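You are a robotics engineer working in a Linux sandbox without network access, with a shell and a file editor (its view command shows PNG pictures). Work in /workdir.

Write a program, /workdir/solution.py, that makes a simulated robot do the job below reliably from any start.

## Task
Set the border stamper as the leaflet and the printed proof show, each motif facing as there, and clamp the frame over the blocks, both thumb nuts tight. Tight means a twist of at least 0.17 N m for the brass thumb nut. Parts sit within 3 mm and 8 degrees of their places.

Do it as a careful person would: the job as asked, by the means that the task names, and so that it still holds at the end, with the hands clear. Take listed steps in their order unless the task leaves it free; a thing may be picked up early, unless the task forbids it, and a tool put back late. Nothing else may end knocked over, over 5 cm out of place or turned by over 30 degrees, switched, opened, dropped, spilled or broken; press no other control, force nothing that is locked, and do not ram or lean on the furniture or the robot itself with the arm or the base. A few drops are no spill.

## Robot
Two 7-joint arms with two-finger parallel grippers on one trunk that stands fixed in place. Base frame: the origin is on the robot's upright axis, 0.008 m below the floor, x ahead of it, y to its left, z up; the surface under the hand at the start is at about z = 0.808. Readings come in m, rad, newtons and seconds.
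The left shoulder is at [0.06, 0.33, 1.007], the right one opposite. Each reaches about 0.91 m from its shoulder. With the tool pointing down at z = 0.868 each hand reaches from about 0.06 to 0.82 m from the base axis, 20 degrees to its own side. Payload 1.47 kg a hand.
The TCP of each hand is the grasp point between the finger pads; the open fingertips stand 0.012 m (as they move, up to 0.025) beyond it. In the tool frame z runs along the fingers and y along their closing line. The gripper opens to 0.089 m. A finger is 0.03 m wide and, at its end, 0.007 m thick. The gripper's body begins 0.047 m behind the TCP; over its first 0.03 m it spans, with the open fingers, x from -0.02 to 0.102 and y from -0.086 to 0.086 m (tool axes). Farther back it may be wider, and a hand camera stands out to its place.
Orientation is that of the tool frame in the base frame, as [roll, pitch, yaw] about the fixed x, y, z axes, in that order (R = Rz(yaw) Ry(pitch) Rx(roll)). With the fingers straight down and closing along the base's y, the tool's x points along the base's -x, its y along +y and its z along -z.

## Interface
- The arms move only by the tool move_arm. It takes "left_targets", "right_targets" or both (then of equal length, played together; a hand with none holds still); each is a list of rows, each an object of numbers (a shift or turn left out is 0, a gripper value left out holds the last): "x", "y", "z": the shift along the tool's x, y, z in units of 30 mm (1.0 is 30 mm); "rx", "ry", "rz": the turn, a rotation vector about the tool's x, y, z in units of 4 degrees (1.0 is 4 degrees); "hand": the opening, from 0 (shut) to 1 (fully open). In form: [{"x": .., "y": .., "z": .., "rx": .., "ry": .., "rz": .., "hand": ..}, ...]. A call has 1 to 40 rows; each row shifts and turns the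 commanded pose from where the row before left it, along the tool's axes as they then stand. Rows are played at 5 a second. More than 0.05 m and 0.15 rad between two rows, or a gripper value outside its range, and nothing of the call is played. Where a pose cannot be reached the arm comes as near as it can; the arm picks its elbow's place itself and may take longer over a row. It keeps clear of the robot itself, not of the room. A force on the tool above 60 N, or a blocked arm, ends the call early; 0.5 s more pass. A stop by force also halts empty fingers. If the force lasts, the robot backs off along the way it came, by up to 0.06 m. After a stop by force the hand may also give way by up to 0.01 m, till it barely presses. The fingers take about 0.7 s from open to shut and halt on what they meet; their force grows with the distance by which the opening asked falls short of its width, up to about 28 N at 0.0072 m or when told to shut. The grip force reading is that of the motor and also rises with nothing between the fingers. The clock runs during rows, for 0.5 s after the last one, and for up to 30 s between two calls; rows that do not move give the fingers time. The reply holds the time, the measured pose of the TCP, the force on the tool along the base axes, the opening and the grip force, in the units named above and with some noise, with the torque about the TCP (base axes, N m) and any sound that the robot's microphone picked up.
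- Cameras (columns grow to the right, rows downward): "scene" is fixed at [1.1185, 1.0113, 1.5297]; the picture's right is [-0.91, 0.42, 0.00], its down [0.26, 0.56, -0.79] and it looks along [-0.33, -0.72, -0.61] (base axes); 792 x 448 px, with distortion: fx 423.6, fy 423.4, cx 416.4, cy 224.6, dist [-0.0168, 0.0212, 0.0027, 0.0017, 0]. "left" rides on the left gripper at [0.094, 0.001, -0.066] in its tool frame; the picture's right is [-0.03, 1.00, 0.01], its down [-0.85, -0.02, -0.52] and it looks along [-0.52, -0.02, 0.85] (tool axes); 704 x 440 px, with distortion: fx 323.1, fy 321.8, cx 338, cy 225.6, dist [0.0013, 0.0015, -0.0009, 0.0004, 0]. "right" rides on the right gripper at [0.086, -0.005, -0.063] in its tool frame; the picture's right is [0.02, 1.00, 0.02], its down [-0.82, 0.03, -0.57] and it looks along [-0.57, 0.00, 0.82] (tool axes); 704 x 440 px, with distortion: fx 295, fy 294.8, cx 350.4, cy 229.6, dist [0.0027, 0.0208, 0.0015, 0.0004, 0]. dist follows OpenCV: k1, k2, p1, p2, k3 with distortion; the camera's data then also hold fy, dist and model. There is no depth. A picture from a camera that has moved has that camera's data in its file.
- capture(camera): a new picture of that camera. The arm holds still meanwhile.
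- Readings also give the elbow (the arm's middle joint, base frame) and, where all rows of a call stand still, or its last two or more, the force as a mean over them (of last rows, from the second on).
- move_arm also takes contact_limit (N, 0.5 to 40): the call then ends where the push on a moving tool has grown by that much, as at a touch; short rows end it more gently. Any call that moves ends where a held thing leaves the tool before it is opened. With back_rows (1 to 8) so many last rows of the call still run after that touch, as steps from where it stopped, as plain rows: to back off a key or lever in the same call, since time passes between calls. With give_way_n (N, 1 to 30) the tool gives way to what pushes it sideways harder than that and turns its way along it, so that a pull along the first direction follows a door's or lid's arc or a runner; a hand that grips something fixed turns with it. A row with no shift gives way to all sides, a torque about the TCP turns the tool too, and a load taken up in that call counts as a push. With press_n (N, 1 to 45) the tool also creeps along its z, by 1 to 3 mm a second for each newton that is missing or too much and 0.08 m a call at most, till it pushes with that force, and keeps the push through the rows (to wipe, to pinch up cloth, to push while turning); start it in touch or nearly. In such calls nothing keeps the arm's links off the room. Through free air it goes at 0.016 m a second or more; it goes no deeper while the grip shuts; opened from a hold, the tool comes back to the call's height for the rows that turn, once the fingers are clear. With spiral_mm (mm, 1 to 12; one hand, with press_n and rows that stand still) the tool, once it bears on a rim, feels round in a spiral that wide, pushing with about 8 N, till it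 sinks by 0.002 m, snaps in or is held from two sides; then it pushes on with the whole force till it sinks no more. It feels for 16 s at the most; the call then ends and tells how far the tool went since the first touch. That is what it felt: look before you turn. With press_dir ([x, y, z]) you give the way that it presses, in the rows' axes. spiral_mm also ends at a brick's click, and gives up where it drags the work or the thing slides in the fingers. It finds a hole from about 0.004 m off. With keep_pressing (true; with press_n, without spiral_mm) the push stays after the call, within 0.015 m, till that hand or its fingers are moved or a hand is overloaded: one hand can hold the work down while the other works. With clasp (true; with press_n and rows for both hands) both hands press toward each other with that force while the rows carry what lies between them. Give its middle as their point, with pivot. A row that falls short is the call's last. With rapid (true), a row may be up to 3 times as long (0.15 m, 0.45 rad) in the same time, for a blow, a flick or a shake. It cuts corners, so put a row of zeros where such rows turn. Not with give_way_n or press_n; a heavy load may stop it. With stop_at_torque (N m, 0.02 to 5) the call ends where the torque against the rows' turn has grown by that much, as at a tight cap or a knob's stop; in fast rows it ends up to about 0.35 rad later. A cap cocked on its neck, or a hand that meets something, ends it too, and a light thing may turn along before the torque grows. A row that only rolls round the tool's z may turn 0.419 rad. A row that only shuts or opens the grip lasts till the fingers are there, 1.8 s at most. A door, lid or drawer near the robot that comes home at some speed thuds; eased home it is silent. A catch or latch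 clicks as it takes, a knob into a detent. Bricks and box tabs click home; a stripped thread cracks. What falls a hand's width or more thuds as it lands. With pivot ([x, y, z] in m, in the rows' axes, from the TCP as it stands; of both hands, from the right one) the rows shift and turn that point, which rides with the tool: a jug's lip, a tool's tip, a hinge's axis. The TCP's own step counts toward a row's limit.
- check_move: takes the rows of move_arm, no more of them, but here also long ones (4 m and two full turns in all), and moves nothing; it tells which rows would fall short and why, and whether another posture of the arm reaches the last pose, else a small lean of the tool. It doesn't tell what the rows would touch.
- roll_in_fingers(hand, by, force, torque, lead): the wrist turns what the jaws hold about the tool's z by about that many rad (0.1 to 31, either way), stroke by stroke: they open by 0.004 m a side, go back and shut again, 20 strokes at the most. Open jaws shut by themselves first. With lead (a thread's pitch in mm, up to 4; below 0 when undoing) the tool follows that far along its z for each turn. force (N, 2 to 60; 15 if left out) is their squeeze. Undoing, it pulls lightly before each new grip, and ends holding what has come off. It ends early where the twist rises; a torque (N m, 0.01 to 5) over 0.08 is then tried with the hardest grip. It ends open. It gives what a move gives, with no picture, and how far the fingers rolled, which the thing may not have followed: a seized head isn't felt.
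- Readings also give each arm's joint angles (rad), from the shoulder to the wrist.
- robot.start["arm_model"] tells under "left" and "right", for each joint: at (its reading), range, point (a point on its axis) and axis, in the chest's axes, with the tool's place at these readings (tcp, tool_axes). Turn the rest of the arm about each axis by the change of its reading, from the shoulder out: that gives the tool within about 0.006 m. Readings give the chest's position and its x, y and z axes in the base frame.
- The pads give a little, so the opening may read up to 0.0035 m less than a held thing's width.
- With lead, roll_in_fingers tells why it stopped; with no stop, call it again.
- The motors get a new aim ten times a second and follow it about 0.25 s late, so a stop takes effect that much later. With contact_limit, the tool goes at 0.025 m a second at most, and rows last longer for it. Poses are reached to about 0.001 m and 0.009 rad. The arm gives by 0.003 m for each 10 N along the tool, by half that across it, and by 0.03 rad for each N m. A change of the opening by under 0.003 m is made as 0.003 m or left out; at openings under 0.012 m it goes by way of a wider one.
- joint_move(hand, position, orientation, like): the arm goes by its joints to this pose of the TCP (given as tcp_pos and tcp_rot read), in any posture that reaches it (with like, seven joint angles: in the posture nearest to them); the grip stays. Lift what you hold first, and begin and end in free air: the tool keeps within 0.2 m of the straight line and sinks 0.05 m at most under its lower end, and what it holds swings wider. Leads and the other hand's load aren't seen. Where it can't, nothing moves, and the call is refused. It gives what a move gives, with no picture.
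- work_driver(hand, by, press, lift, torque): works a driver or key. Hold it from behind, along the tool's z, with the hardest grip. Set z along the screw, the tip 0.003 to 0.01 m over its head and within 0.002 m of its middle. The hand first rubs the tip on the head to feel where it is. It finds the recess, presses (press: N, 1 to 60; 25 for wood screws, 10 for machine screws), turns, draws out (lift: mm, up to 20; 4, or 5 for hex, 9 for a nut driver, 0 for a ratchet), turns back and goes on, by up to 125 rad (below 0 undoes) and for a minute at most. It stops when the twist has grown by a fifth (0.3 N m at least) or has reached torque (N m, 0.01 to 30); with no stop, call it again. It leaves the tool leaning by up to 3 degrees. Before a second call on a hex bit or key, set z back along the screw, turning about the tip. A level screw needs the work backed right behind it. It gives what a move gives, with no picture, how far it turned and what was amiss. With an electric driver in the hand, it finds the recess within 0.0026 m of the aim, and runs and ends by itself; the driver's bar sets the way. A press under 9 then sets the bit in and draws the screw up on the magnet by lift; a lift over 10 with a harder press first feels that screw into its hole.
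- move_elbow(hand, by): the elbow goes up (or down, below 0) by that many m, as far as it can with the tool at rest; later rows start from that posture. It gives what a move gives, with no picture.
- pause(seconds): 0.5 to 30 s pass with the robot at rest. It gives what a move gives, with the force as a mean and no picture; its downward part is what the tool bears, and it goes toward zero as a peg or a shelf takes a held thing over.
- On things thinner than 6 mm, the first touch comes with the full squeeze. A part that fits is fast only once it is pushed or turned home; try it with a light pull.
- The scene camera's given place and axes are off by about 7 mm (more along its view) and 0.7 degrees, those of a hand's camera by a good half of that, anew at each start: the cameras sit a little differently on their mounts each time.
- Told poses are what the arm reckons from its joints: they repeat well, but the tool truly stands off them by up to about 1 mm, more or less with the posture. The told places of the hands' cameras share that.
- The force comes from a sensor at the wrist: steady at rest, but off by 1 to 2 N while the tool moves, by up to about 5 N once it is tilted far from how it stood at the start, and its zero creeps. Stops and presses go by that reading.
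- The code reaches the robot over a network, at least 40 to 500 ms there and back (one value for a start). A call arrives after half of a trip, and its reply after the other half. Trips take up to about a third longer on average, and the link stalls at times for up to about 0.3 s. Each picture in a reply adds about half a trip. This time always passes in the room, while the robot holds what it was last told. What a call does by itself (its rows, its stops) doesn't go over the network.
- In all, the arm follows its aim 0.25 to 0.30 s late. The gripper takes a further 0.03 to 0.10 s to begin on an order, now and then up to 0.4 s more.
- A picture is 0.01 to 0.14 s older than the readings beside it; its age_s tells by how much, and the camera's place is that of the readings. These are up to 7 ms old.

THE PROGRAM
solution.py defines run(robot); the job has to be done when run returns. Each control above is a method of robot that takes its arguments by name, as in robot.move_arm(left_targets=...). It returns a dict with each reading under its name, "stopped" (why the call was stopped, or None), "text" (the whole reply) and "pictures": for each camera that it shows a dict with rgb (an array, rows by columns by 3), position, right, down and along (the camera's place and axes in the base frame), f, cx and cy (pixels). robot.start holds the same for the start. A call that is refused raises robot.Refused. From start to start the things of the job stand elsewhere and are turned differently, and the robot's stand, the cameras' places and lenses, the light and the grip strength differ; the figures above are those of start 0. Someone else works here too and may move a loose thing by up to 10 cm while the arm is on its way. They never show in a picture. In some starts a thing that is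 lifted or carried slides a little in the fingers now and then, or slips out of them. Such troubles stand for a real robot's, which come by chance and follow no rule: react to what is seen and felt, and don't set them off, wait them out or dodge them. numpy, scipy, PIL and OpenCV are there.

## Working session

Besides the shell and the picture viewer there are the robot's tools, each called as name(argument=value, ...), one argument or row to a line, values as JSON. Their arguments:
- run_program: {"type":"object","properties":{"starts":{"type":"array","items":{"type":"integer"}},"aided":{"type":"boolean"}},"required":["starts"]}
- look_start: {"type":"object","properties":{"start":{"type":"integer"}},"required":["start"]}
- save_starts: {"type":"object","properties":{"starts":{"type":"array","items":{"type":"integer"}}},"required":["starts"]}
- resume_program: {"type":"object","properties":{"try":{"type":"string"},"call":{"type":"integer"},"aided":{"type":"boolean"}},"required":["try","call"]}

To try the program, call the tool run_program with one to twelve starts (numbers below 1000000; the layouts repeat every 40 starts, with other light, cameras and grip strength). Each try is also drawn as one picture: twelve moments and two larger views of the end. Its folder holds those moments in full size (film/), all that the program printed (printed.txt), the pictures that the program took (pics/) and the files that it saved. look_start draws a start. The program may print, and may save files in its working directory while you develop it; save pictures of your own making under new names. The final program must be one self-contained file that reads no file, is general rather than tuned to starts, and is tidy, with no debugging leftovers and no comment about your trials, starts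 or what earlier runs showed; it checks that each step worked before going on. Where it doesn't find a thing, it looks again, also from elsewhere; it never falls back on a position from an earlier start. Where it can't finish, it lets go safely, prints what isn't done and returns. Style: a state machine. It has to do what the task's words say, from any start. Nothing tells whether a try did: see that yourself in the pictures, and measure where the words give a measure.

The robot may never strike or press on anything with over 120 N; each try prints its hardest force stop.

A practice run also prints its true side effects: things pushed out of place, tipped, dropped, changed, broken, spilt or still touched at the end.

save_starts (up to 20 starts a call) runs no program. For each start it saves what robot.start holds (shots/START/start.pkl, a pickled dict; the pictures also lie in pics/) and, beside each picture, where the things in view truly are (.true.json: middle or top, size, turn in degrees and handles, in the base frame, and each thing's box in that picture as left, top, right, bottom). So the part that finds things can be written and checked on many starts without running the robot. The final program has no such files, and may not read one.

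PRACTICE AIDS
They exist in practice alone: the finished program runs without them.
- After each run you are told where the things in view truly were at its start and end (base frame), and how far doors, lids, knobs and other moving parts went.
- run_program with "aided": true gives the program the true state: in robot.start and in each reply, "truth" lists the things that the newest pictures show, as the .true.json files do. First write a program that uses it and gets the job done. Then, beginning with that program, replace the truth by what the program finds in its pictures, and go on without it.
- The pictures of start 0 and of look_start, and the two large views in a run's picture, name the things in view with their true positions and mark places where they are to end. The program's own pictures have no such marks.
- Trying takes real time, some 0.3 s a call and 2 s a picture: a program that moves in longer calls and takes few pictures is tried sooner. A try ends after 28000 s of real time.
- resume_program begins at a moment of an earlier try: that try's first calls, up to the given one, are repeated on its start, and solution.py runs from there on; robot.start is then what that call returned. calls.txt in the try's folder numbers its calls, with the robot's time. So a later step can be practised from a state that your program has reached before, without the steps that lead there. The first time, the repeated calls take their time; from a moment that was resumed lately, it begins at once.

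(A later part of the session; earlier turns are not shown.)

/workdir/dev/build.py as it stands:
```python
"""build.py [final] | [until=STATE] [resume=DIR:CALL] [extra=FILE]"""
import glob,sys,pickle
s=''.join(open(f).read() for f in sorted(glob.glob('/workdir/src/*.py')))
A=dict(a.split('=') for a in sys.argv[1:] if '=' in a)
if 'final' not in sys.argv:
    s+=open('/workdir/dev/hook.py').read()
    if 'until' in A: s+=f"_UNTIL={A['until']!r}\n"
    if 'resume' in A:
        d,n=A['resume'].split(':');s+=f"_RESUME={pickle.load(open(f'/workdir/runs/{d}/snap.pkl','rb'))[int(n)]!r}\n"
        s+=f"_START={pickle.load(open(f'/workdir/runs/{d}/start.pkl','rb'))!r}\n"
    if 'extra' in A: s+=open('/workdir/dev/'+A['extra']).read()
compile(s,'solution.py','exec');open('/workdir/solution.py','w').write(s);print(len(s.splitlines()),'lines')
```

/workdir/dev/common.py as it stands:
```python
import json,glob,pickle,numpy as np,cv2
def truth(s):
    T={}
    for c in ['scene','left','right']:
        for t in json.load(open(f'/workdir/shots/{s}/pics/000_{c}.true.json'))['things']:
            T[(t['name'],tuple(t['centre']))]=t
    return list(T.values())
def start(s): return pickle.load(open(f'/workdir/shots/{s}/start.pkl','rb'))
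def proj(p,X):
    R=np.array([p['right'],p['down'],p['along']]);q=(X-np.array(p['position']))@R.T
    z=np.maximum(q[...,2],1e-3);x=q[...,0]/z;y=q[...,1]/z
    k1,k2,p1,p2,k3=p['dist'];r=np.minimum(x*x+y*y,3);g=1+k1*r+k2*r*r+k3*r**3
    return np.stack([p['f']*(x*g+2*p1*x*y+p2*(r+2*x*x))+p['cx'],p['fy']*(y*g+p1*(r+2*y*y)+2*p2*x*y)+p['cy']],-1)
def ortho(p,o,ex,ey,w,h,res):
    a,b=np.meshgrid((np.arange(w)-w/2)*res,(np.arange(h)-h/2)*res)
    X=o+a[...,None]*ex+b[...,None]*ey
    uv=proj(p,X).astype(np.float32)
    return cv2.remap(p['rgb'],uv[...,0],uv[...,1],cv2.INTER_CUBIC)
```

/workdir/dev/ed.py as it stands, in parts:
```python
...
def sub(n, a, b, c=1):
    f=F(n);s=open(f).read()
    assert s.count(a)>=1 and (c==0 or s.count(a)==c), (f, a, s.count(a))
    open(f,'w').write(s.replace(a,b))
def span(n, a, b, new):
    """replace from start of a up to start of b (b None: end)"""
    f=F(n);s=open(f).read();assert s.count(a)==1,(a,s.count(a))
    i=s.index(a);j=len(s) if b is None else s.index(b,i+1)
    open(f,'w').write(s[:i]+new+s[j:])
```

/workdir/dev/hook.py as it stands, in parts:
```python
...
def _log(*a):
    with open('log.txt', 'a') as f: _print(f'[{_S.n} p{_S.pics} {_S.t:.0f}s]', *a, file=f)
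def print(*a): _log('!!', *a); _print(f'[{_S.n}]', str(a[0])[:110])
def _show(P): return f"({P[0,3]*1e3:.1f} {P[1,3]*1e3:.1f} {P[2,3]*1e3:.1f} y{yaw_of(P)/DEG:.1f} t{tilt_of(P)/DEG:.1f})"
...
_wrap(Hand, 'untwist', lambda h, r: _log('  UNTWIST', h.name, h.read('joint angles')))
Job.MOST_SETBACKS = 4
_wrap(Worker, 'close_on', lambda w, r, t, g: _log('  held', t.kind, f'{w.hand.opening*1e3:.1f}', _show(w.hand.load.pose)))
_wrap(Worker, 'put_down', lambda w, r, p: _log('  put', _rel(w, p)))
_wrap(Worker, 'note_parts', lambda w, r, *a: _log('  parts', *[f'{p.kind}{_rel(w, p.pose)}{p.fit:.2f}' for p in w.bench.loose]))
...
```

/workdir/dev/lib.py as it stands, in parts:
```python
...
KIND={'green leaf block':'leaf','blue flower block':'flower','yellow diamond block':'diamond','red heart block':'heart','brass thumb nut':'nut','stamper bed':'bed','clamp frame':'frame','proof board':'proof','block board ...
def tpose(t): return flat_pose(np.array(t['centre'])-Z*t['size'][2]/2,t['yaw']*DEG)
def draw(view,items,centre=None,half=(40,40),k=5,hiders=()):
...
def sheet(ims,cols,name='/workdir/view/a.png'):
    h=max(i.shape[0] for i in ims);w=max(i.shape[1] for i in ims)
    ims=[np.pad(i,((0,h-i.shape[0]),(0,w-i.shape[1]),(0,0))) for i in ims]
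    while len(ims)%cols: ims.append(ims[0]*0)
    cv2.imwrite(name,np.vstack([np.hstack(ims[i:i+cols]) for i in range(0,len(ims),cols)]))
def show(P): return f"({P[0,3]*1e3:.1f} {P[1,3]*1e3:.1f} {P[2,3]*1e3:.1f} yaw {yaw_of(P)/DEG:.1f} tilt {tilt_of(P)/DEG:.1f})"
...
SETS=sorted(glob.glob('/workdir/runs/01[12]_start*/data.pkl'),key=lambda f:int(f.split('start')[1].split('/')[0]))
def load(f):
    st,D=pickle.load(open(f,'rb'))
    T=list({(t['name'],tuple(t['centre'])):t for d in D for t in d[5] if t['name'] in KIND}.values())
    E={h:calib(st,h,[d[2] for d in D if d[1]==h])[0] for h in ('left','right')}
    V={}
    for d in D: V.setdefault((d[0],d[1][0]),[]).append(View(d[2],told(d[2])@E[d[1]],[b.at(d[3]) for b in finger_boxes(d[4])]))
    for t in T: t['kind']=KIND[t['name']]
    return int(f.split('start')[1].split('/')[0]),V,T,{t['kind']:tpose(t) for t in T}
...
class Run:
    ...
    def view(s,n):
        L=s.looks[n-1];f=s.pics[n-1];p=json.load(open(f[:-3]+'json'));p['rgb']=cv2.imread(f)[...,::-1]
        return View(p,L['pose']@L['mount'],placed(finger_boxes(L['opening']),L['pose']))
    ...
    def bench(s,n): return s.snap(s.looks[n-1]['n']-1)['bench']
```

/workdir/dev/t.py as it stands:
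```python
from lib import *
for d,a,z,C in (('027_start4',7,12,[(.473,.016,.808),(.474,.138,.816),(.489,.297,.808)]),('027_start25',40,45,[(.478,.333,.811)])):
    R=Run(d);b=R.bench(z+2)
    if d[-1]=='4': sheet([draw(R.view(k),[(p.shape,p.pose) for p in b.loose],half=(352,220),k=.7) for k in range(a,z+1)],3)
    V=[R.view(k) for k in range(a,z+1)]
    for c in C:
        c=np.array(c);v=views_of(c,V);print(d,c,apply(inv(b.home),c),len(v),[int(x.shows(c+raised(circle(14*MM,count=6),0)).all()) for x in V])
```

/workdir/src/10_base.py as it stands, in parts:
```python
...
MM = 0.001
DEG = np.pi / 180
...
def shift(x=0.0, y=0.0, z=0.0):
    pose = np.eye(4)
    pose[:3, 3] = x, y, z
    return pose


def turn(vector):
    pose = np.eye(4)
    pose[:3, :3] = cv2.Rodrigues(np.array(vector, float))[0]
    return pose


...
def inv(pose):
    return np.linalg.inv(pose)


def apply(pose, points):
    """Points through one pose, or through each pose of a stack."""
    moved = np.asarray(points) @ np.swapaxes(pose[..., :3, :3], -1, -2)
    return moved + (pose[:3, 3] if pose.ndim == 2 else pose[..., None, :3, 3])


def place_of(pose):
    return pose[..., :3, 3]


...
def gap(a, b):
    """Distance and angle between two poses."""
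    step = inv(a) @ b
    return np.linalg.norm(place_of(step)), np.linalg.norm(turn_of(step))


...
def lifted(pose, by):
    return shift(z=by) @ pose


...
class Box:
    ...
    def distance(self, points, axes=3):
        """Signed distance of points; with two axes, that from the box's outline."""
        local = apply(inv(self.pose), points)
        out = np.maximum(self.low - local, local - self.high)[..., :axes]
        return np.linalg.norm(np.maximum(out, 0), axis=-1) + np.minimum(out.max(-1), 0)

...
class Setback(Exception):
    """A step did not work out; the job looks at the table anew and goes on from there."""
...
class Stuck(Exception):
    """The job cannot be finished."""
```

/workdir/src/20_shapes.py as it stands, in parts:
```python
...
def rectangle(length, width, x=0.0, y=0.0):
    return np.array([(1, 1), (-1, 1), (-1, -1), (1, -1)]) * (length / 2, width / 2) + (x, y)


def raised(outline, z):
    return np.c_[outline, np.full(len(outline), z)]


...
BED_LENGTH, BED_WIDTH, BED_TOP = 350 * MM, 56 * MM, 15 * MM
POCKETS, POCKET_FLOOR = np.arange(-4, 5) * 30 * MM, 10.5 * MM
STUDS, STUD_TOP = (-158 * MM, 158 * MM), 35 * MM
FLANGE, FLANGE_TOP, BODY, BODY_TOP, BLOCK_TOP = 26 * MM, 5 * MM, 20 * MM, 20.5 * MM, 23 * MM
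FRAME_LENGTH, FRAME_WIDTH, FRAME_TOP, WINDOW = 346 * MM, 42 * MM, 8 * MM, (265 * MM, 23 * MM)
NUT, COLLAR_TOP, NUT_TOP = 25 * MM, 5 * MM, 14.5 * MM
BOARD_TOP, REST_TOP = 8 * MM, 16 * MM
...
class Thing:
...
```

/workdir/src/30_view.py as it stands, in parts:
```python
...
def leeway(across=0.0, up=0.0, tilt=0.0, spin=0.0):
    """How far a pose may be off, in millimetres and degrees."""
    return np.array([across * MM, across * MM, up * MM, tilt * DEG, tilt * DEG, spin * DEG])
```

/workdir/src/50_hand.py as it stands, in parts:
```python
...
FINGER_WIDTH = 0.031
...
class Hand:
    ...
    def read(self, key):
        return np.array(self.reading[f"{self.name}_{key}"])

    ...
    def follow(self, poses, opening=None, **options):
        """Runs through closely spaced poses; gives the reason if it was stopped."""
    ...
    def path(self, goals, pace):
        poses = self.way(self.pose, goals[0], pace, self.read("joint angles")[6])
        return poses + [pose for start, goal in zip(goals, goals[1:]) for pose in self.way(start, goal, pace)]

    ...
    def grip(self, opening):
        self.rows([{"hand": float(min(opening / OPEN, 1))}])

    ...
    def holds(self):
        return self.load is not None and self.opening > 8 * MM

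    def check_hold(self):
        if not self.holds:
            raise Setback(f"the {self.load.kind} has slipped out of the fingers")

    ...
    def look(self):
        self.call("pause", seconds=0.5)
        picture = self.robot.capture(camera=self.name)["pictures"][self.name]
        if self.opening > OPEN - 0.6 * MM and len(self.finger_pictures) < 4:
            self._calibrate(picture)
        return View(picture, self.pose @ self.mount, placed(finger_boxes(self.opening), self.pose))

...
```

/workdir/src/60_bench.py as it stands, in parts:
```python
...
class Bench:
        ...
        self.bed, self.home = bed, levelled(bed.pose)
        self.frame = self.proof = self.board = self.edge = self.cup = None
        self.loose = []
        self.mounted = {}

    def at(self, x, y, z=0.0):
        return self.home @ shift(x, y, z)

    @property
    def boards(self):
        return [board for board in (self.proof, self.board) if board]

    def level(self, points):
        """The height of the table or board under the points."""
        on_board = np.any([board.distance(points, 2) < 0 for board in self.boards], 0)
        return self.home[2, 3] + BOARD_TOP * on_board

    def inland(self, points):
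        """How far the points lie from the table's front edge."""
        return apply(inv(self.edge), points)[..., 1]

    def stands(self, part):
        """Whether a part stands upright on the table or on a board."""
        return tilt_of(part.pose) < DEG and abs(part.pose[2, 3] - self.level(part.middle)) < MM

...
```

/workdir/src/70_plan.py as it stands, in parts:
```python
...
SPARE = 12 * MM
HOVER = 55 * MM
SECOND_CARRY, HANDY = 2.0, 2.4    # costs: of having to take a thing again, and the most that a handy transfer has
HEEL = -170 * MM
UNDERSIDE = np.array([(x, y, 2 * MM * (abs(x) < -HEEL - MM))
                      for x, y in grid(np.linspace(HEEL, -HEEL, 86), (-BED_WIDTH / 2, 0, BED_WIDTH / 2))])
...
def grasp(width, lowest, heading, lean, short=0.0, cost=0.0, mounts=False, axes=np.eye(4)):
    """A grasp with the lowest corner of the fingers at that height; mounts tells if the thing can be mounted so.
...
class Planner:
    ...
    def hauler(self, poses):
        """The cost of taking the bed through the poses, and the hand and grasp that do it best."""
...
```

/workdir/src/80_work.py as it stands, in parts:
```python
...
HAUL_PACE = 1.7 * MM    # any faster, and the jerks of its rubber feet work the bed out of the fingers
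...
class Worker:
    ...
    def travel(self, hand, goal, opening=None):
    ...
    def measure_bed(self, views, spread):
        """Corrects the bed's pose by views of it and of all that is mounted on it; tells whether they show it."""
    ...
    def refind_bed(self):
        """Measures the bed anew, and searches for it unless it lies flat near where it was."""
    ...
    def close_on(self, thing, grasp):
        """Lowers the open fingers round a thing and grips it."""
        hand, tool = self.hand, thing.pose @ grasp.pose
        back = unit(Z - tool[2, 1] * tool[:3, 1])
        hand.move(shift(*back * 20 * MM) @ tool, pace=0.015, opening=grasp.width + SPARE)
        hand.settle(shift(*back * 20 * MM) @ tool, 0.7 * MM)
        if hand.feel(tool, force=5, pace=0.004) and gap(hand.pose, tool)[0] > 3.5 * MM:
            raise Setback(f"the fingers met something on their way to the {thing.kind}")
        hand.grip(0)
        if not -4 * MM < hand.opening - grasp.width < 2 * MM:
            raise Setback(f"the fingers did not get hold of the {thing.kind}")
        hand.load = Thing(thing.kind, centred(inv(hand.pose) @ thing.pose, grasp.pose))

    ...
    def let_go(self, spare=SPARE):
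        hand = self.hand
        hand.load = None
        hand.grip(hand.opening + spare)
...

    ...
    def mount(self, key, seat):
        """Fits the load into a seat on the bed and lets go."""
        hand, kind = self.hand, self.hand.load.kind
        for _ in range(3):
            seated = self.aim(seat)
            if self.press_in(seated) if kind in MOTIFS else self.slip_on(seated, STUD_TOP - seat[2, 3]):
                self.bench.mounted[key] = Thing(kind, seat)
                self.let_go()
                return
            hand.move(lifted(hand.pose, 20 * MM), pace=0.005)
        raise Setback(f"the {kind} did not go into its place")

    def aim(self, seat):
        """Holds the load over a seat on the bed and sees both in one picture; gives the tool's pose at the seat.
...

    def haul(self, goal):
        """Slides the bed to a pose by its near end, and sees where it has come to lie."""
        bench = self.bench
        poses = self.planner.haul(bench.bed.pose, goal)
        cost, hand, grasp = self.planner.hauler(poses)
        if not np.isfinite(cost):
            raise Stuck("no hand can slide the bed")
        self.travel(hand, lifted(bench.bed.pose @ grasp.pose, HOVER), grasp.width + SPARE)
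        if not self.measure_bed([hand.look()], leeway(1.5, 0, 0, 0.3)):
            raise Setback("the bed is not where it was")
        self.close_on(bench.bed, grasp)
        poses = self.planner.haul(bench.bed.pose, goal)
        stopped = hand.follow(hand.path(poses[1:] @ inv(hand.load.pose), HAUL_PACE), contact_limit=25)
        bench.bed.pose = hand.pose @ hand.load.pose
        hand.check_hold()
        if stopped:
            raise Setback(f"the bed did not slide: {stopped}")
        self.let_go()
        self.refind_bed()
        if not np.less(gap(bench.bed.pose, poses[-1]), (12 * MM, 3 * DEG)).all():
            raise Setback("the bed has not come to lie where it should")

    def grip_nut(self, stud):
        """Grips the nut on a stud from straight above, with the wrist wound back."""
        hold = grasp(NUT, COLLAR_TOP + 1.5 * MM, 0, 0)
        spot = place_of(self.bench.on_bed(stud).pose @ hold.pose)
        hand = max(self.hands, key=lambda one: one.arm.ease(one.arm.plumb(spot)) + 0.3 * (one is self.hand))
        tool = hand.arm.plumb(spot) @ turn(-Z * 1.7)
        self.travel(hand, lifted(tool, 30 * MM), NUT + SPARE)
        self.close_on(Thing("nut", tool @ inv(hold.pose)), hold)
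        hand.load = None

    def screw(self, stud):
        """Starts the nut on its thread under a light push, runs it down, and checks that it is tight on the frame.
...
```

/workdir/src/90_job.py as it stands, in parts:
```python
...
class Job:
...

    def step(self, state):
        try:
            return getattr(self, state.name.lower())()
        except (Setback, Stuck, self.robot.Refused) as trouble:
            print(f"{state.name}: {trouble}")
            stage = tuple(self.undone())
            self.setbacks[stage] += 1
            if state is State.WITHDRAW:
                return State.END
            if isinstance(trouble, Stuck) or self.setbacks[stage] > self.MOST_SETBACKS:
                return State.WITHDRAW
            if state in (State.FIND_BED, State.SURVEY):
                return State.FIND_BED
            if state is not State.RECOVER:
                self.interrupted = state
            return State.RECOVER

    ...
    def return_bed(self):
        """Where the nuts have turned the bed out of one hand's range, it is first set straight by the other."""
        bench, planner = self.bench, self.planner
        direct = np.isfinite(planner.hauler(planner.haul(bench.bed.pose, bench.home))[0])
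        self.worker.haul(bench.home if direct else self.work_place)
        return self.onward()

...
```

```bash
cd /workdir && cat dev/x2.py dev/verdict.py dev/ed.py dev/lg; ls runs | tail -20
```

```text
_grip = Hand.grip
def _g(h, o): _grip(h, o or _W); _log('grip', h.opening, h.read('gripper_force'))
Hand.grip = _g
_W = 0.0186
def _experiment(j):
    h = j.worker.hand
    try: j.set_block()
    except Setback as e: pass
    _log(h.opening, h.read('gripper_force'))
    for k in range(3): h.look(); _log([t['centre'] for t in _S.truth if 'heart' in t['name']], h.opening, h.read('gripper_force'))
import sys,pickle,numpy as np,glob,re
ROW=[('leaf',180,360),('flower',0,90),('leaf',0,360),('diamond',0,180),('heart',0,360),('diamond',0,180),('leaf',180,360),('flower',0,90),('leaf',0,360)]
W=[(k,(i-4)*30,4.5,y,m) for i,(k,y,m) in enumerate(ROW)]+[('frame',0,2,0,180),('nut',-158,13.5,0,1),('nut',158,13.5,0,1)]
for d in sorted(sum((glob.glob(f'/workdir/runs/{a}*') for a in sys.argv[1:]),[])):
    L=pickle.load(open(d+'/looks.pkl','rb'));log=open(d+'/log.txt').read();out=[]
    B=[t for l in L for t in l['truth'] if t['name']=='stamper bed']
    if B:
        T=[t for l in L[-3:] for t in l['truth']];b=B[-1];a=np.radians(b['yaw']);R=np.array([[np.cos(a),np.sin(a),0],[-np.sin(a),np.cos(a),0],[0,0,1]]);worst=0
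        for k,x,z,y,m in W:
            c=[(R@(np.array(t['centre'])-b['centre'])*1e3-(x,0,z),t) for t in T if k in t['name'].split()]
            if not c: out.append(f'no {k}');continue
            e,t=min(c,key=lambda c:np.linalg.norm(c[0]));dy=(t['yaw']-b['yaw']-y+m/2)%m-m/2;worst=max(worst,np.linalg.norm(e))
            if np.linalg.norm(e)>3 or abs(dy)>5 or t['tilt']>3: out.append(f"{k}@{x} {e.round()} y{dy} t{t['tilt']}")
        v=f"{'OK' if not out else out[:3]} worst {worst:.1f} bed moved {np.linalg.norm(np.subtract(b['centre'],B[0]['centre']))*1e3:.0f} {b['yaw']-B[0]['yaw']}"
    else: v=''
    print(d.split('/')[-1],v,'puts',log.count(' put '),'failedfits',log.count('FIT False'),'slips',len(re.findall('STOP.*left the tool',log)),'short',log.count('SHORT'),log.strip().split('\n')[-1])
import glob
def F(n): return glob.glob(f'/workdir/src/{n}*')[0] if str(n).isdigit() else n
def sub(n, a, b, c=1):
    f=F(n);s=open(f).read()
    assert s.count(a)>=1 and (c==0 or s.count(a)==c), (f, a, s.count(a))
    open(f,'w').write(s.replace(a,b))
def span(n, a, b, new):
    """replace from start of a up to start of b (b None: end)"""
    f=F(n);s=open(f).read();assert s.count(a)==1,(a,s.count(a))
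    i=s.index(a);j=len(s) if b is None else s.index(b,i+1)
    open(f,'w').write(s[:i]+new+s[j:])
#!/bin/bash
# lg RUN FROM TO [width]
awk -F'[][ ]' -v a=$2 -v b=$3 '$2>=a && $2<=b' /workdir/runs/$1/log.txt | sed -E 's/ [0-9]+s\] +/] /; s/ +/ /g' | cut -c1-${4:-130}
027_start1
027_start11
027_start25
027_start4
028_start11
029_start11
030_start11
031_start1
031_start2
031_start25
031_start4
032_start25
033_start25
034_start25
035_start2
035_start5
035_start7
035_start8
036_start2
037_start2
```

```bash
cd /workdir && cat > /tmp/e.py <<'EOF'
import sys; sys.path.insert(0,'/workdir/dev')
from ed import *
sub(50,'''        return self.load is not None and self.opening > 8 * MM
''','''        return self.load is not None and self.squeezes
''')
sub(50,'''    @property
    def holds(self):
''','''    @property
    def squeezes(self):
        return self.read("gripper_force") > 6

    @property
    def holds(self):
''')
sub(80,'''        """Lowers the open fingers round a thing and grips it."""
''','''        """Lowers the open fingers round a thing and grips it.

        On a small part the jaws aim only a little under its width, as jaws that snap shut fling a part that slips.
        """
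''')
sub(80,'''        hand.grip(0)
        if not -4 * MM < hand.opening - grasp.width < 2 * MM:
''','''        for bite in (20 * MM,) if thing.kind in ("bed", "frame") else (2.5 * MM, 6 * MM):
            if not hand.squeezes:
                hand.grip(grasp.width - bite)
        if not (hand.squeezes and -4 * MM < hand.opening - grasp.width < 2 * MM):
''')
sub('/workdir/dev/hook.py',"f'{w.hand.opening*1e3:.1f}', _show","f'{w.hand.opening*1e3:.1f}', w.hand.read('gripper_force'), _show")
sub('/workdir/dev/hook.py',"Job.MOST_SETBACKS = 4\n","Job.MOST_SETBACKS = 4\n_wrap(Worker, 'let_go', lambda w, r, *a: w.hand.read('gripper_force') > 1 and _log('  EMPTYFORCE', w.hand.read('gripper_force')))\n")
EOF
python /tmp/e.py && python dev/build.py && dev/lg 035_start5 155 215 170
```

```text
2243 lines
[159 p33] parts nut(367.1 -92.9 8.0 y-83.9 t0.0)0.91 nut(264.0 -102.7 8.0 y-105.1 t0.0)0.91 leaf(323.1 70.3 0.0 y97.7 t0.0)0.80 diamond(327.3 -134.3 5.1 y-75.0 t20.8)0.75
[159 p33] PULL_BED cpu 87
[162 p34] bed True (-0.8 -0.0 0.0 y-0.1 t0.0) 0.69 err[ 0.8 1.2 -0.3] y0.5 t0
[166 p34] feel True [ 0.4 -0.2 5.6] 0.12 [-0.4 -0.1 1.1]
[166 p34] !! PULL_BED: the fingers met something on their way to the bed
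[166 p34] RECOVER cpu 88
[178 p37] bed True (0.3 -0.1 0.0 y-0.1 t0.0) 0.76 err[-0.1 0.5 -0.3] y0.5 t0
[187 p40] parts nut(264.5 -102.0 8.0 y-129.2 t0.0)0.87 nut(367.1 -92.9 8.0 y-83.9 t0.0)0.91 leaf(323.1 70.3 0.0 y97.7 t0.0)0.80 diamond(327.3 -134.3 5.1 y-75.0 t20.8)0.75
[187 p40] COUNT_PARTS cpu 127
[187 p40] CLEAR_LANE cpu 127
[187 p40] CHECK_LANE cpu 127
[196 p43] parts nut(366.8 -92.8 8.0 y-95.5 t0.0)0.89 nut(263.9 -102.6 8.0 y-14.8 t0.0)0.90 diamond(327.0 -133.6 5.9 y104.8 t20.7)0.73 leaf(322.7 70.2 0.0 y97.5 t0.0)0.79 
[196 p43] PULL_BED cpu 145
[199 p44] bed True (-0.7 0.3 0.0 y-0.1 t0.0) 0.68 err[ 0.9 0.9 -0.3] y0.4 t0
[201 p44] feel False [ 0.5 -0. 3.5] -0.07 [-1.1 0.4 3.9]
[202 p44] held bed 55.9 (-156.5 -0.0 30.8 y0.0 t179.8)
[207 p44] !! PULL_BED: the bed has slipped out of the fingers
[207 p44] RECOVER cpu 147
```

```bash
cd /workdir && grep -n "bite" src/80_work.py; dev/lg 035_start5 207 275 170; grep -h -B1 "held bed" runs/03[15]*/log.txt runs/02[67]*/log.txt | grep feel | cut -c1-120
```

```text
220:        for bite in (20 * MM,) if thing.kind in ("bed", "frame") else (2.5 * MM, 6 * MM):
222:                hand.grip(grasp.width - bite)
[207 p44] !! PULL_BED: the bed has slipped out of the fingers
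[207 p44] RECOVER cpu 147
[219 p47] bed True (264.8 -1.7 6.0 y0.4 t0.0) 0.75 err[-0.6 1.1 -0.3] y0.0 t1
[228 p50] parts nut(389.5 -95.9 8.0 y-148.7 t0.0)0.89 nut(287.1 -99.9 8.0 y21.2 t0.0)0.90 leaf(322.9 70.1 0.0 y97.2 t0.0)0.79 flower(396.2 92.1 0.0 y46.6 t0.0)0.76 diamon
[228 p50] COUNT_PARTS cpu 172
[228 p50] CLEAR_LANE cpu 172
[237 p53] parts leaf(499.7 -96.3 0.0 y138.8 t0.0)0.80 leaf(474.7 -63.2 4.5 y94.9 t19.8)0.78 nut(389.5 -95.9 8.0 y-148.7 t0.0)0.89 nut(287.1 -99.9 8.0 y21.2 t0.0)0.90 leaf
[240 p54] confirm left leaf (474.2 -63.3 4.5 y95.1 t19.9) 0.81 err[-0.5 0.9 -0.5] y0.7 t20
[243 p54] feel False [-0.2 -0.2 -0.3] 0.17 [0.2 1.9 1.2]
[244 p54] held leaf 20.1 (-5.5 -0.0 37.2 y0.0 t164.9)
[248 p55] load (-5.9 -0.2 37.1 y0.0 t164.9) err[-0.9 0.2 -0.7] y-0.0 t0
[248 p55] bed True (265.4 -1.3 6.7 y0.4 t0.0) 0.72 err[-0.7 0.2 0.5] y0.0 t1
[249 p55] feel False [ 0.5 -0.4 0.2] -0.08 [-0.1 1. 1.3]
[250 p55] feel True [ 0. -0.1 8.1] -0.08 [-0.4 1.1 1.2]
[251 p55] press [0.8605, 1.17]
[251 p55] FIT True left leaf tool off [ 2.2 -6.8 0.2] lean 15 head -179
[253 p55] CLEAR_LANE cpu 179
[253 p55] CHECK_LANE cpu 179
[262 p58] parts nut(386.0 -102.2 8.0 y149.7 t0.0)0.89 nut(283.5 -104.3 8.0 y-12.9 t0.0)0.91 leaf(322.9 70.5 0.0 y97.7 t0.0)0.80 flower(396.3 92.4 0.0 y-133.6 t0.0)0.74 le
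[262 p58] PULL_BED cpu 199
[265 p59] bed True (259.7 -6.3 6.0 y-0.6 t0.0) 0.66 err[ 2.8 2.9 -0.3] y-0.1 t1
[268 p59] feel False [ 0. 0.3 -0.1] 0.00 [-0.7 -0.8 0.6]
[269 p59] held bed 55.9 (-157.1 -0.0 24.5 y0.0 t179.8)
[162 p34 317s]     feel False [ 0.2 -0.7  0. ] 0.08 [-0.2 -0.1 -0.4]
[488 p90 1333s]     feel False [ 0.2 -0.2  0.7] 0.17 [ 0.2  0.  -0.3]
[235 p56 490s]     feel False [-0.  -0.5 -0.5] -0.29 [-0.4  0.8  0.7]
[249 p50 571s]     feel False [ 0.1  0.5 -0.1] 0.11 [ 0.4 -0.2  0.2]
[634 p122 1890s]     feel False [0.2 0.5 0. ] -0.04 [ 0.7 -0.3  0.6]
[278 p56 563s]     feel False [-0.3  0.4  0.4] -0.20 [ 0.1 -0.6  0.8]
[634 p118 1769s]     feel False [-0.3  0.2 -0.7] -0.29 [-0.6 -0.7  0.6]
[185 p38 394s]     feel False [ 0.3 -0.2 -0.1] -0.16 [-0.9  0.9  0.5]
[201 p44 434s]     feel False [ 0.5 -0.   3.5] -0.07 [-1.1  0.4  3.9]
[268 p59 625s]     feel False [ 0.   0.3 -0.1] 0.00 [-0.7 -0.8  0.6]
[498 p100 1445s]     feel False [ 0.  -0.2 -0.5] -0.03 [-0.4 -0.1  0.3]
[189 p36 407s]     feel False [-0.3 -0.5 -0.9] -0.18 [ 0.3 -0.4  0.5]
[395 p73 1198s]     feel False [-0.1  0.6 -0.1] -0.04 [-0.5 -0.1  0.3]
[168 p35 383s]     feel False [-0.2  0.4  0.7] -0.01 [-0.1  0.   0.3]
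[402 p76 1195s]     feel False [-0.3  0.5 -0.9] 0.08 [-0.2  0.4 -0.8]
[167 p35 308s]     feel False [ 0.1  0.2 -0.1] 0.36 [-0.1 -0.3  0.2]
[180 p38 357s]     feel False [ 0.3 -0.4  0.1] 0.24 [-0.9  0.5  0.7]
[142 p26 269s]     feel False [-0.   0.1 -1.1] 0.28 [-0.2 -0.2  0.4]
[555 p100 1356s]     feel False [-0.6 -0.2 -0.6] -0.05 [-0.2 -0.7  0.3]
[152 p28 375s]     feel False [-0.4 -0.3 -1. ] 0.27 [-0.1 -0.2  0. ]
```

```bash
cd /workdir && cat dev/lib.py | head -70; ls runs/035_start5/pics | sed -n 60,75p; grep " place " runs/03[15]*/log.txt | cut -c1-200
```

```text
import glob,pickle,time,sys,json
from common import truth,start
for _f in sorted(glob.glob('/workdir/src/*.py')): exec(compile(open(_f).read(),_f,'exec'))
np.set_printoptions(precision=4,suppress=True,linewidth=170)
def told(p):
    C=shift(*p['position']);C[:3,:3]=Rotation.from_matrix(np.array([p['right'],p['down'],p['along']]).T).as_matrix();return C
KIND={'green leaf block':'leaf','blue flower block':'flower','yellow diamond block':'diamond','red heart block':'heart','brass thumb nut':'nut','stamper bed':'bed','clamp frame':'frame','proof board':'proof','block board':'board'}
def tpose(t): return flat_pose(np.array(t['centre'])-Z*t['size'][2]/2,t['yaw']*DEG)
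def draw(view,items,centre=None,half=(40,40),k=5,hiders=()):
    c=np.rint(view.project(centre)).astype(int) if centre is not None else np.array([352,220])
    o=c-half
    M=np.array([[k,0,-o[0]*k],[0,k,-o[1]*k]],float)
    im=cv2.warpAffine((255*view.image**.7).astype(np.uint8),M,(int(2*half[0]*k),int(2*half[1]*k)),flags=cv2.INTER_CUBIC)[...,::-1].copy()
    for sh,pose in items:
        px,n,seen=view.edges(sh,pose);seen&=view.shows(apply(pose,sh.points),hiders)
        for p in px[seen]: cv2.circle(im,tuple(np.rint((p-o)*k*4).astype(int)),4 if k>1.5 else 2,(255,0,255),-1,cv2.LINE_AA,2)
    return im
def sheet(ims,cols,name='/workdir/view/a.png'):
    h=max(i.shape[0] for i in ims);w=max(i.shape[1] for i in ims)
    ims=[np.pad(i,((0,h-i.shape[0]),(0,w-i.shape[1]),(0,0))) for i in ims]
    while len(ims)%cols: ims.append(ims[0]*0)
    cv2.imwrite(name,np.vstack([np.hstack(ims[i:i+cols]) for i in range(0,len(ims),cols)]))
def show(P): return f"({P[0,3]*1e3:.1f} {P[1,3]*1e3:.1f} {P[2,3]*1e3:.1f} yaw {yaw_of(P)/DEG:.1f} tilt {tilt_of(P)/DEG:.1f})"
def tool(st,h): return shift(*st[h+'_tcp_pos'])@turn(Rotation.from_euler('xyz',st[h+'_tcp_rot']).as_rotvec())
def calib(st,h,pics=()):
    p=dict(st['pictures'][h]);M=inv(tool(st,h))@told(p);p['rgb']=np.mean([p['rgb']]+[q['rgb'] for q in pics],0)
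    v=[View(p,M)];sh=finger_shape(st[h+'_grip_width'])
    q=refine(sh,search(sh,np.eye(4),v,leeway(4,4),sigmas=(6,4,3,2,1.4,1,0,0)),v,leeway(3,3,.25,.25))
    return inv(M)@inv(q)@M,score(sh,q,v),v[0],sh,q
SETS=sorted(glob.glob('/workdir/runs/01[12]_start*/data.pkl'),key=lambda f:int(f.split('start')[1].split('/')[0]))
def load(f):
    st,D=pickle.load(open(f,'rb'))
    T=list({(t['name'],tuple(t['centre'])):t for d in D for t in d[5] if t['name'] in KIND}.values())
    E={h:calib(st,h,[d[2] for d in D if d[1]==h])[0] for h in ('left','right')}
    V={}
    for d in D: V.setdefault((d[0],d[1][0]),[]).append(View(d[2],told(d[2])@E[d[1]],[b.at(d[3]) for b in finger_boxes(d[4])]))
    for t in T: t['kind']=KIND[t['name']]
    return int(f.split('start')[1].split('/')[0]),V,T,{t['kind']:tpose(t) for t in T}
class Fake:
    def __init__(s,st): s.start=st
def bench_of(T):
    K={KIND[t['name']]:t for t in T if t['name'] in KIND}
    b=Bench(Thing('bed',tpose(K['bed'])))
    b.frame=Thing('frame',tpose(K['frame']));b.board=Box.slab(*K['board']['size'][:2],0,BOARD_TOP).at(at_height(tpose(K['board']),b.home[2,3]))
    b.proof=Box.slab(.35,.105,0,BOARD_TOP).at(at_height(tpose(K['proof']),b.home[2,3]) if 'proof' in K else b.at(.01,-.12)@turn(Z*.06))
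    b.loose=[Thing(KIND[t['name']],tpose(t)) for t in T if KIND.get(t['name']) in list(MOTIFS)+['nut']]
    for t in T:
        if t['name']=='filling cup': b.cup=np.array(t['centre'])-Z*.0475
    return b

def rich(o):
    if isinstance(o, tuple) and len(o) == 2 and isinstance(o[0], str) and o[0][0] == '@':
        x = object.__new__(globals()[o[0][1:]]); vars(x).update(rich(o[1])); return x
    if isinstance(o, list): return [rich(v) for v in o]
    if type(o) is dict: return {k: rich(v) for k, v in o.items()}
    return o
class Run:
    def __init__(s,d):
        s.d=D=f'/workdir/runs/{d}/';s.looks=pickle.load(open(D+'looks.pkl','rb'));s.pics=sorted(glob.glob(D+'pics/*.png'),key=lambda f:int(f.split('/')[-1].split('_')[0]))[-len(s.looks):]
        s.snaps=pickle.load(open(D+'snap.pkl','rb')) if glob.glob(D+'snap.pkl') else {}
    def view(s,n):
        L=s.looks[n-1];f=s.pics[n-1];p=json.load(open(f[:-3]+'json'));p['rgb']=cv2.imread(f)[...,::-1]
        return View(p,L['pose']@L['mount'],placed(finger_boxes(L['opening']),L['pose']))
    def snap(s,call): return rich(pickle.loads(s.snaps[max(k for k in s.snaps if k<=call)]))
    def bench(s,n): return s.snap(s.looks[n-1]['n']-1)['bench']
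133_left.png
141_left.json
141_left.png
150_left.json
150_left.png
163_left.json
163_left.png
178_left.json
178_left.png
181_left.json
181_left.png
184_left.json
184_left.png
188_left.json
188_left.png
198_left.json
runs/031_start1/log.txt:[64 p21 134s]   place (329.8 -8.9 0.0 y-3.0 t0.0) board (356.8 -55.3 0.0 y2.8 t0.0) cup False
runs/031_start2/log.txt:[86 p25 170s]   place (293.8 8.9 0.0 y3.0 t0.0) board (332.0 -36.7 0.0 y6.3 t0.0) cup [552.5 171.5   0. ]
runs/031_start25/log.txt:[58 p18 157s]   place (314.3 -35.3 0.0 y-12.0 t0.0) board (332.9 -53.2 0.0 y-1.6 t0.0) cup [582.5 171.5   0. ]
runs/031_start4/log.txt:[81 p22 169s]   place (342.7 -60.9 0.0 y-21.0 t0.0) board (375.0 -25.2 0.0 y7.6 t0.0) cup [590.  147.5   0. ]
runs/035_start2/log.txt:[85 p25 174s]   place (293.8 8.9 0.0 y3.0 t0.0) board (332.0 -37.2 0.0 y6.4 t0.0) cup [554.  171.5   0. ]
runs/035_start5/log.txt:[80 p22 166s]   place (329.8 8.9 0.0 y3.0 t0.0) board (320.9 -38.0 0.0 y7.5 t0.0) cup [462.5 150.5   0. ]
runs/035_start7/log.txt:[57 p18 144s]   place (309.7 -60.5 0.0 y-18.0 t0.0) board (328.7 -43.6 0.0 y4.0 t0.0) cup [575. 149.   0.]
runs/035_start8/log.txt:[69 p19 144s]   place (306.7 -60.9 0.0 y-21.0 t0.0) board (328.4 -84.7 0.0 y1.1 t0.0) cup [543.5  75.5   0. ]
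```

```bash
cd /workdir/dev && cat > /tmp/a.py <<'EOF'
from lib import *
r=Run('035_start5');b=r.bench(34);v=r.view(34)
print('proof',show(inv(b.home)@b.proof.pose),b.proof.high,'board',show(inv(b.home)@b.board.pose),b.board.high)
ims=[draw(v,[],half=(352,220),k=1),draw(r.view(35),[],half=(352,220),k=1)]
sheet(ims,2)
print(show(inv(b.home)@r.looks[33]['pose']))
EOF
PYTHONPATH=. timeout 100 python /tmp/a.py
```

```text
Traceback (most recent call last):
  File "/tmp/a.py", line 1, in <module>
    from lib import *
  File "/workdir/dev/lib.py", line 2, in <module>
    from common import truth,start
  File "/workdir/dev/common.py", line 1, in <module>
    import json,glob,pickle,numpy as np,cv2
ModuleNotFoundError: No module named 'cv2'
```

View /workdir/view/a.png

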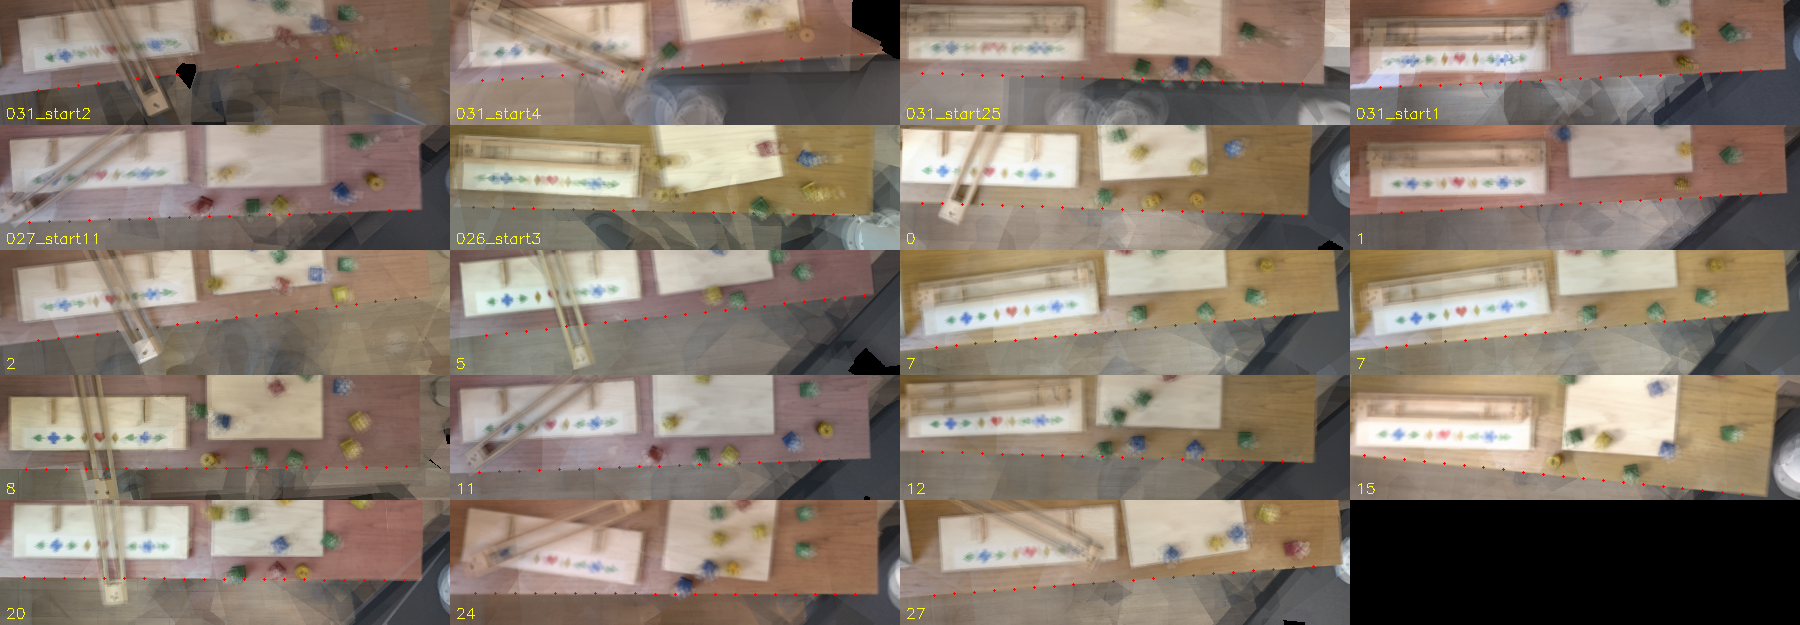

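```bash
cd /workdir/dev && cp /tmp/a.py t.py && timeout 100 python t.py
```

```text
proof (4.4 -108.2 0.0 yaw 5.5 tilt 0.0) [0.1749 0.0525 0.008 ] board (320.9 -38.0 0.0 yaw 7.5 tilt 0.0) [0.1132 0.0854 0.008 ]
(159.2 -0.2 79.1 yaw -0.1 tilt 179.9)
```

View /workdir/view/a.png

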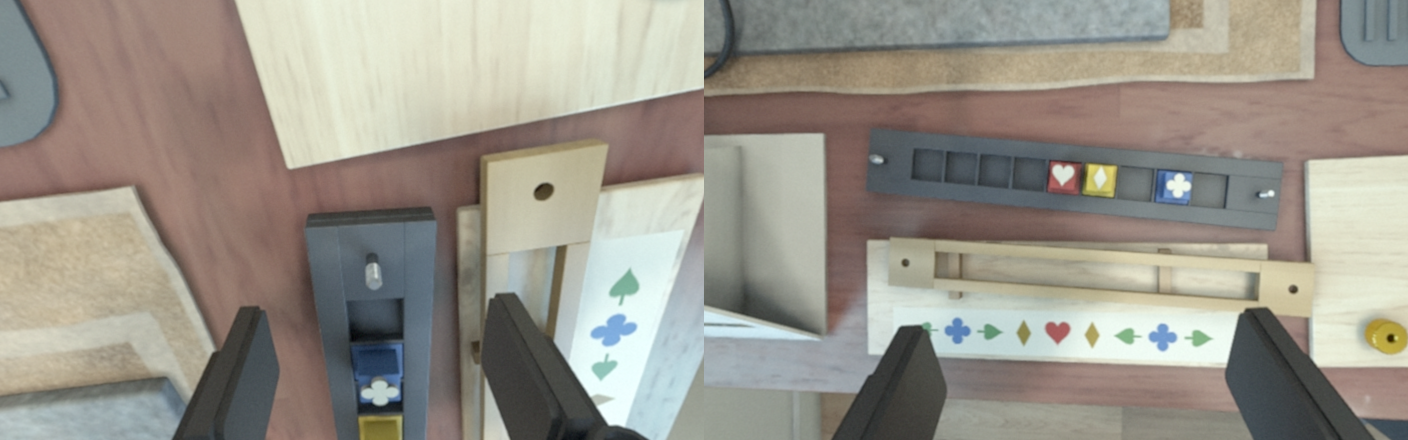

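```bash
cd /workdir/dev && cat common.py | head -20; ls ../shots | tr '\n' ' '; cat > t.py <<'EOF'
from lib import *
seen={}
for f in SETS:
    st,D=pickle.load(open(f,'rb'))
    T=[t for d in D for t in d[5] if t['name'] in KIND]
    seen[int(f.split('start')[1].split('/')[0])%40]={KIND[t['name']]:t for t in T}
for s in range(28):
    if s not in seen:
        try:
            T=truth(s);T=T if isinstance(T,list) else list(T.values())
            seen[s]={KIND[t['name']]:t for t in T if t['name'] in KIND}
        except Exception as e: print(s,e)
for s,K in sorted(seen.items()):
    if 'proof' in K and 'bed' in K:
        P=inv(tpose(K['bed']))@tpose(K['proof']);e=apply(P,[(-.175,.0525,0),(.175,.0525,0)])*1e3
        print(s,show(P),'back corners',e[:,:2].round().ravel(),'gap',round(-28-e[1,1]))
    else: print(s,list(K))
EOF
timeout 200 python t.py
```

```text
import json,glob,pickle,numpy as np,cv2
def truth(s):
    T={}
    for c in ['scene','left','right']:
        for t in json.load(open(f'/workdir/shots/{s}/pics/000_{c}.true.json'))['things']:
            T[(t['name'],tuple(t['centre']))]=t
    return list(T.values())
def start(s): return pickle.load(open(f'/workdir/shots/{s}/start.pkl','rb'))
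def proj(p,X):
    R=np.array([p['right'],p['down'],p['along']]);q=(X-np.array(p['position']))@R.T
    z=np.maximum(q[...,2],1e-3);x=q[...,0]/z;y=q[...,1]/z
    k1,k2,p1,p2,k3=p['dist'];r=np.minimum(x*x+y*y,3);g=1+k1*r+k2*r*r+k3*r**3
    return np.stack([p['f']*(x*g+2*p1*x*y+p2*(r+2*x*x))+p['cx'],p['fy']*(y*g+p1*(r+2*y*y)+2*p2*x*y)+p['cy']],-1)
def ortho(p,o,ex,ey,w,h,res):
    a,b=np.meshgrid((np.arange(w)-w/2)*res,(np.arange(h)-h/2)*res)
    X=o+a[...,None]*ex+b[...,None]*ey
    uv=proj(p,X).astype(np.float32)
    return cv2.remap(p['rgb'],uv[...,0],uv[...,1],cv2.INTER_CUBIC)
0 1 10 11 12 13 14 15 16 17 18 19 2 20 21 22 23 24 25 26 27 3 4 5 6 7 8 9 0 (-19.2 -113.1 0.5 yaw -2.0 tilt 0.0) back corners [-192.  -55.  158.  -67.] gap 39
1 (19.1 -131.8 0.5 yaw 1.0 tilt 0.0) back corners [-157.  -82.  193.  -76.] gap 48
2 (19.0 -115.0 0.5 yaw 7.0 tilt 0.0) back corners [-161.  -84.  186.  -42.] gap 14
3 ['bed', 'leaf', 'flower', 'diamond', 'heart', 'frame', 'nut', 'board']
4 (19.9 -110.7 -0.5 yaw 3.0 tilt 0.0) back corners [-158.  -67.  192.  -49.] gap 21
5 (4.7 -107.4 0.5 yaw 6.0 tilt 0.0) back corners [-175.  -73.  173.  -37.] gap 9
6 (-10.5 -124.2 0.5 yaw 7.0 tilt 0.0) back corners [-191.  -93.  157.  -51.] gap 23
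7 (20.1 -140.6 -0.5 yaw 7.0 tilt 0.0) back corners [-160. -110.  187.  -67.] gap 39
8 (-1.6 -142.3 -0.5 yaw 1.0 tilt 0.0) back corners [-177.  -93.  173.  -87.] gap 59
9 ['bed', 'leaf', 'flower', 'diamond', 'heart', 'frame', 'nut']
10 ['bed', 'leaf', 'flower', 'diamond', 'heart', 'frame', 'nut', 'board']
11 (-1.1 -117.6 0.5 yaw 3.0 tilt 0.0) back corners [-179.  -74.  171.  -56.] gap 28
12 (-7.4 -109.4 0.5 yaw 2.0 tilt 0.0) back corners [-184.  -63.  166.  -51.] gap 23
13 ['bed', 'leaf', 'flower', 'diamond', 'heart', 'frame', 'nut', 'board']
14 ['bed', 'leaf', 'flower', 'diamond', 'heart', 'frame', 'nut', 'board']
15 (-8.8 -137.8 -0.5 yaw -1.0 tilt 0.0) back corners [-183.  -82.  167.  -88.] gap 60
16 (30.0 -103.0 0.5 yaw 0.0 tilt 0.0) back corners [-145.  -50.  205.  -50.] gap 22
17 ['bed', 'leaf', 'flower', 'diamond', 'heart', 'frame', 'nut', 'board']
18 (-6.0 -128.7 -0.5 yaw 0.0 tilt 0.0) back corners [-181.  -76.  169.  -76.] gap 48
19 (10.2 -126.8 0.5 yaw -1.0 tilt 0.0) back corners [-164.  -71.  186.  -77.] gap 49
20 (4.6 -110.5 -0.5 yaw -0.0 tilt 0.0) back corners [-170.  -58.  180.  -58.] gap 30
21 ['bed', 'leaf', 'flower', 'diamond', 'heart', 'frame', 'nut', 'board']
22 (-5.0 -132.9 0.5 yaw 5.0 tilt 0.0) back corners [-184.  -96.  165.  -65.] gap 37
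23 ['bed', 'leaf', 'flower', 'diamond', 'heart', 'frame', 'nut', 'board']
24 (9.2 -137.9 -0.5 yaw -8.0 tilt 0.0) back corners [-157.  -62.  190. -110.] gap 82
25 (-5.8 -108.9 -0.5 yaw -1.0 tilt 0.0) back corners [-180.  -53.  170.  -59.] gap 31
26 ['bed', 'leaf', 'flower', 'diamond', 'heart', 'frame', 'nut', 'board']
27 (59.5 -120.6 0.5 yaw 4.0 tilt 0.0) back corners [-119.  -80.  230.  -56.] gap 28
```

```bash
cd /workdir && cat > /tmp/e.py <<'EOF'
import sys; sys.path.insert(0,'/workdir/dev')
from ed import *
span(80,'    def haul(self, goal):','    def grip_nut','''    def haul(self, goal):
        """Slides the bed to a pose by its near end, and sees where it has come to lie.

        Where the proof board leaves no room for a finger, that end is first drawn off it by its upper edge.
        """
        bench = self.bench
        cost, hand, hold = self.planner.hauler(self.planner.haul(bench.bed.pose, goal))
        if not np.isfinite(cost):
            raise Stuck("no hand can slide the bed")
        self.travel(hand, lifted(bench.bed.pose @ hold.pose, HOVER), hold.width + SPARE)
        if not self.measure_bed([hand.look()], leeway(1.5, 0, 0, 0.3)):
            raise Setback("the bed is not where it was")
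        roomy = bench.off_proof(bench.bed.pose)
        if gap(bench.bed.pose, roomy)[0] > 2 * MM:
            self.drag(replace(hold, pose=lifted(hold.pose, BOARD_TOP - MM)), [roomy])
        poses = self.planner.haul(bench.bed.pose, goal)
        self.drag(hold, poses[1:])
        self.refind_bed()
        if not np.less(gap(bench.bed.pose, poses[-1]), (12 * MM, 3 * DEG)).all():
            raise Setback("the bed has not come to lie where it should")

    def drag(self, hold, poses):
        """Grips the bed, takes it through the poses and lets go."""
        hand, bed = self.hand, self.bench.bed
        self.close_on(bed, hold)
        stopped = hand.follow(hand.path(poses @ inv(hand.load.pose), HAUL_PACE), contact_limit=25)
        bed.pose = hand.pose @ hand.load.pose
        hand.check_hold()
        if stopped:
            raise Setback(f"the bed did not slide: {stopped}")
        self.let_go()

''')
sub(80,'''        """Fits the load into a seat on the bed and lets go."""
''','''        """Fits the load into a seat on the bed and lets go; if the bed was dragged along, it is measured anew."""
''')
sub(80,'''                self.bench.mounted[key] = Thing(kind, seat)
                self.let_go()
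                return
''','''                self.bench.mounted[key] = Thing(kind, seat)
                dragged = np.linalg.norm((place_of(hand.pose) - place_of(seated))[:2]) > 4.5 * MM
                self.let_go()
                if dragged:
                    self.refind_bed()
                return
''')
sub(60,'''    def stands(self, part):
''','''    def off_proof(self, pose):
        """A pose of the bed, swung about its heel till a finger has room between its near end and the proof board."""
        room = self.proof.distance(apply(pose, raised(rectangle(FINGER_WIDTH, BED_WIDTH, STUDS[1]), 0)), 2).min()
        return pose @ shift(HEEL) @ turn(Z * np.clip(19 * MM - room, 0, 19 * MM) / (STUDS[1] - HEEL)) @ shift(-HEEL)

    def stands(self, part):
''')
sub(70,'HEEL = -170 * MM\n','')
sub(20,'STUDS, STUD_TOP = (-158 * MM, 158 * MM), 35 * MM\n','STUDS, STUD_TOP = (-158 * MM, 158 * MM), 35 * MM\nHEEL = -170 * MM    # where the bed stands when its other end is raised\n')
sub(90,'''        direct = np.isfinite(planner.hauler(planner.haul(bench.bed.pose, bench.home))[0])
        self.worker.haul(bench.home if direct else self.work_place)
''','''        home = bench.off_proof(bench.home)
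        direct = np.isfinite(planner.hauler(planner.haul(bench.bed.pose, home))[0])
        self.worker.haul(home if direct else self.work_place)
''')
sub(90,'''    def step(self, state):
        try:
            return getattr(self, state.name.lower())()
        except (Setback, Stuck, self.robot.Refused) as trouble:
''','''    def step(self, state):
        """Runs one state. Whatever goes wrong in it, be it a refused call, leads to recovery or to a safe end."""
        try:
            return getattr(self, state.name.lower())()
        except Exception as trouble:
''')
sub('/workdir/dev/hook.py',"def print(*a): _log('!!', *a);","import sys\ndef print(*a): _log('!!', *a, '' if isinstance(sys.exc_info()[1], (Setback, Stuck, type(None))) else 'CRASH ' + traceback.format_exc().replace(chr(10), '|')[-700:]);")
EOF
python /tmp/e.py && python dev/build.py
```

```text
2264 lines
```

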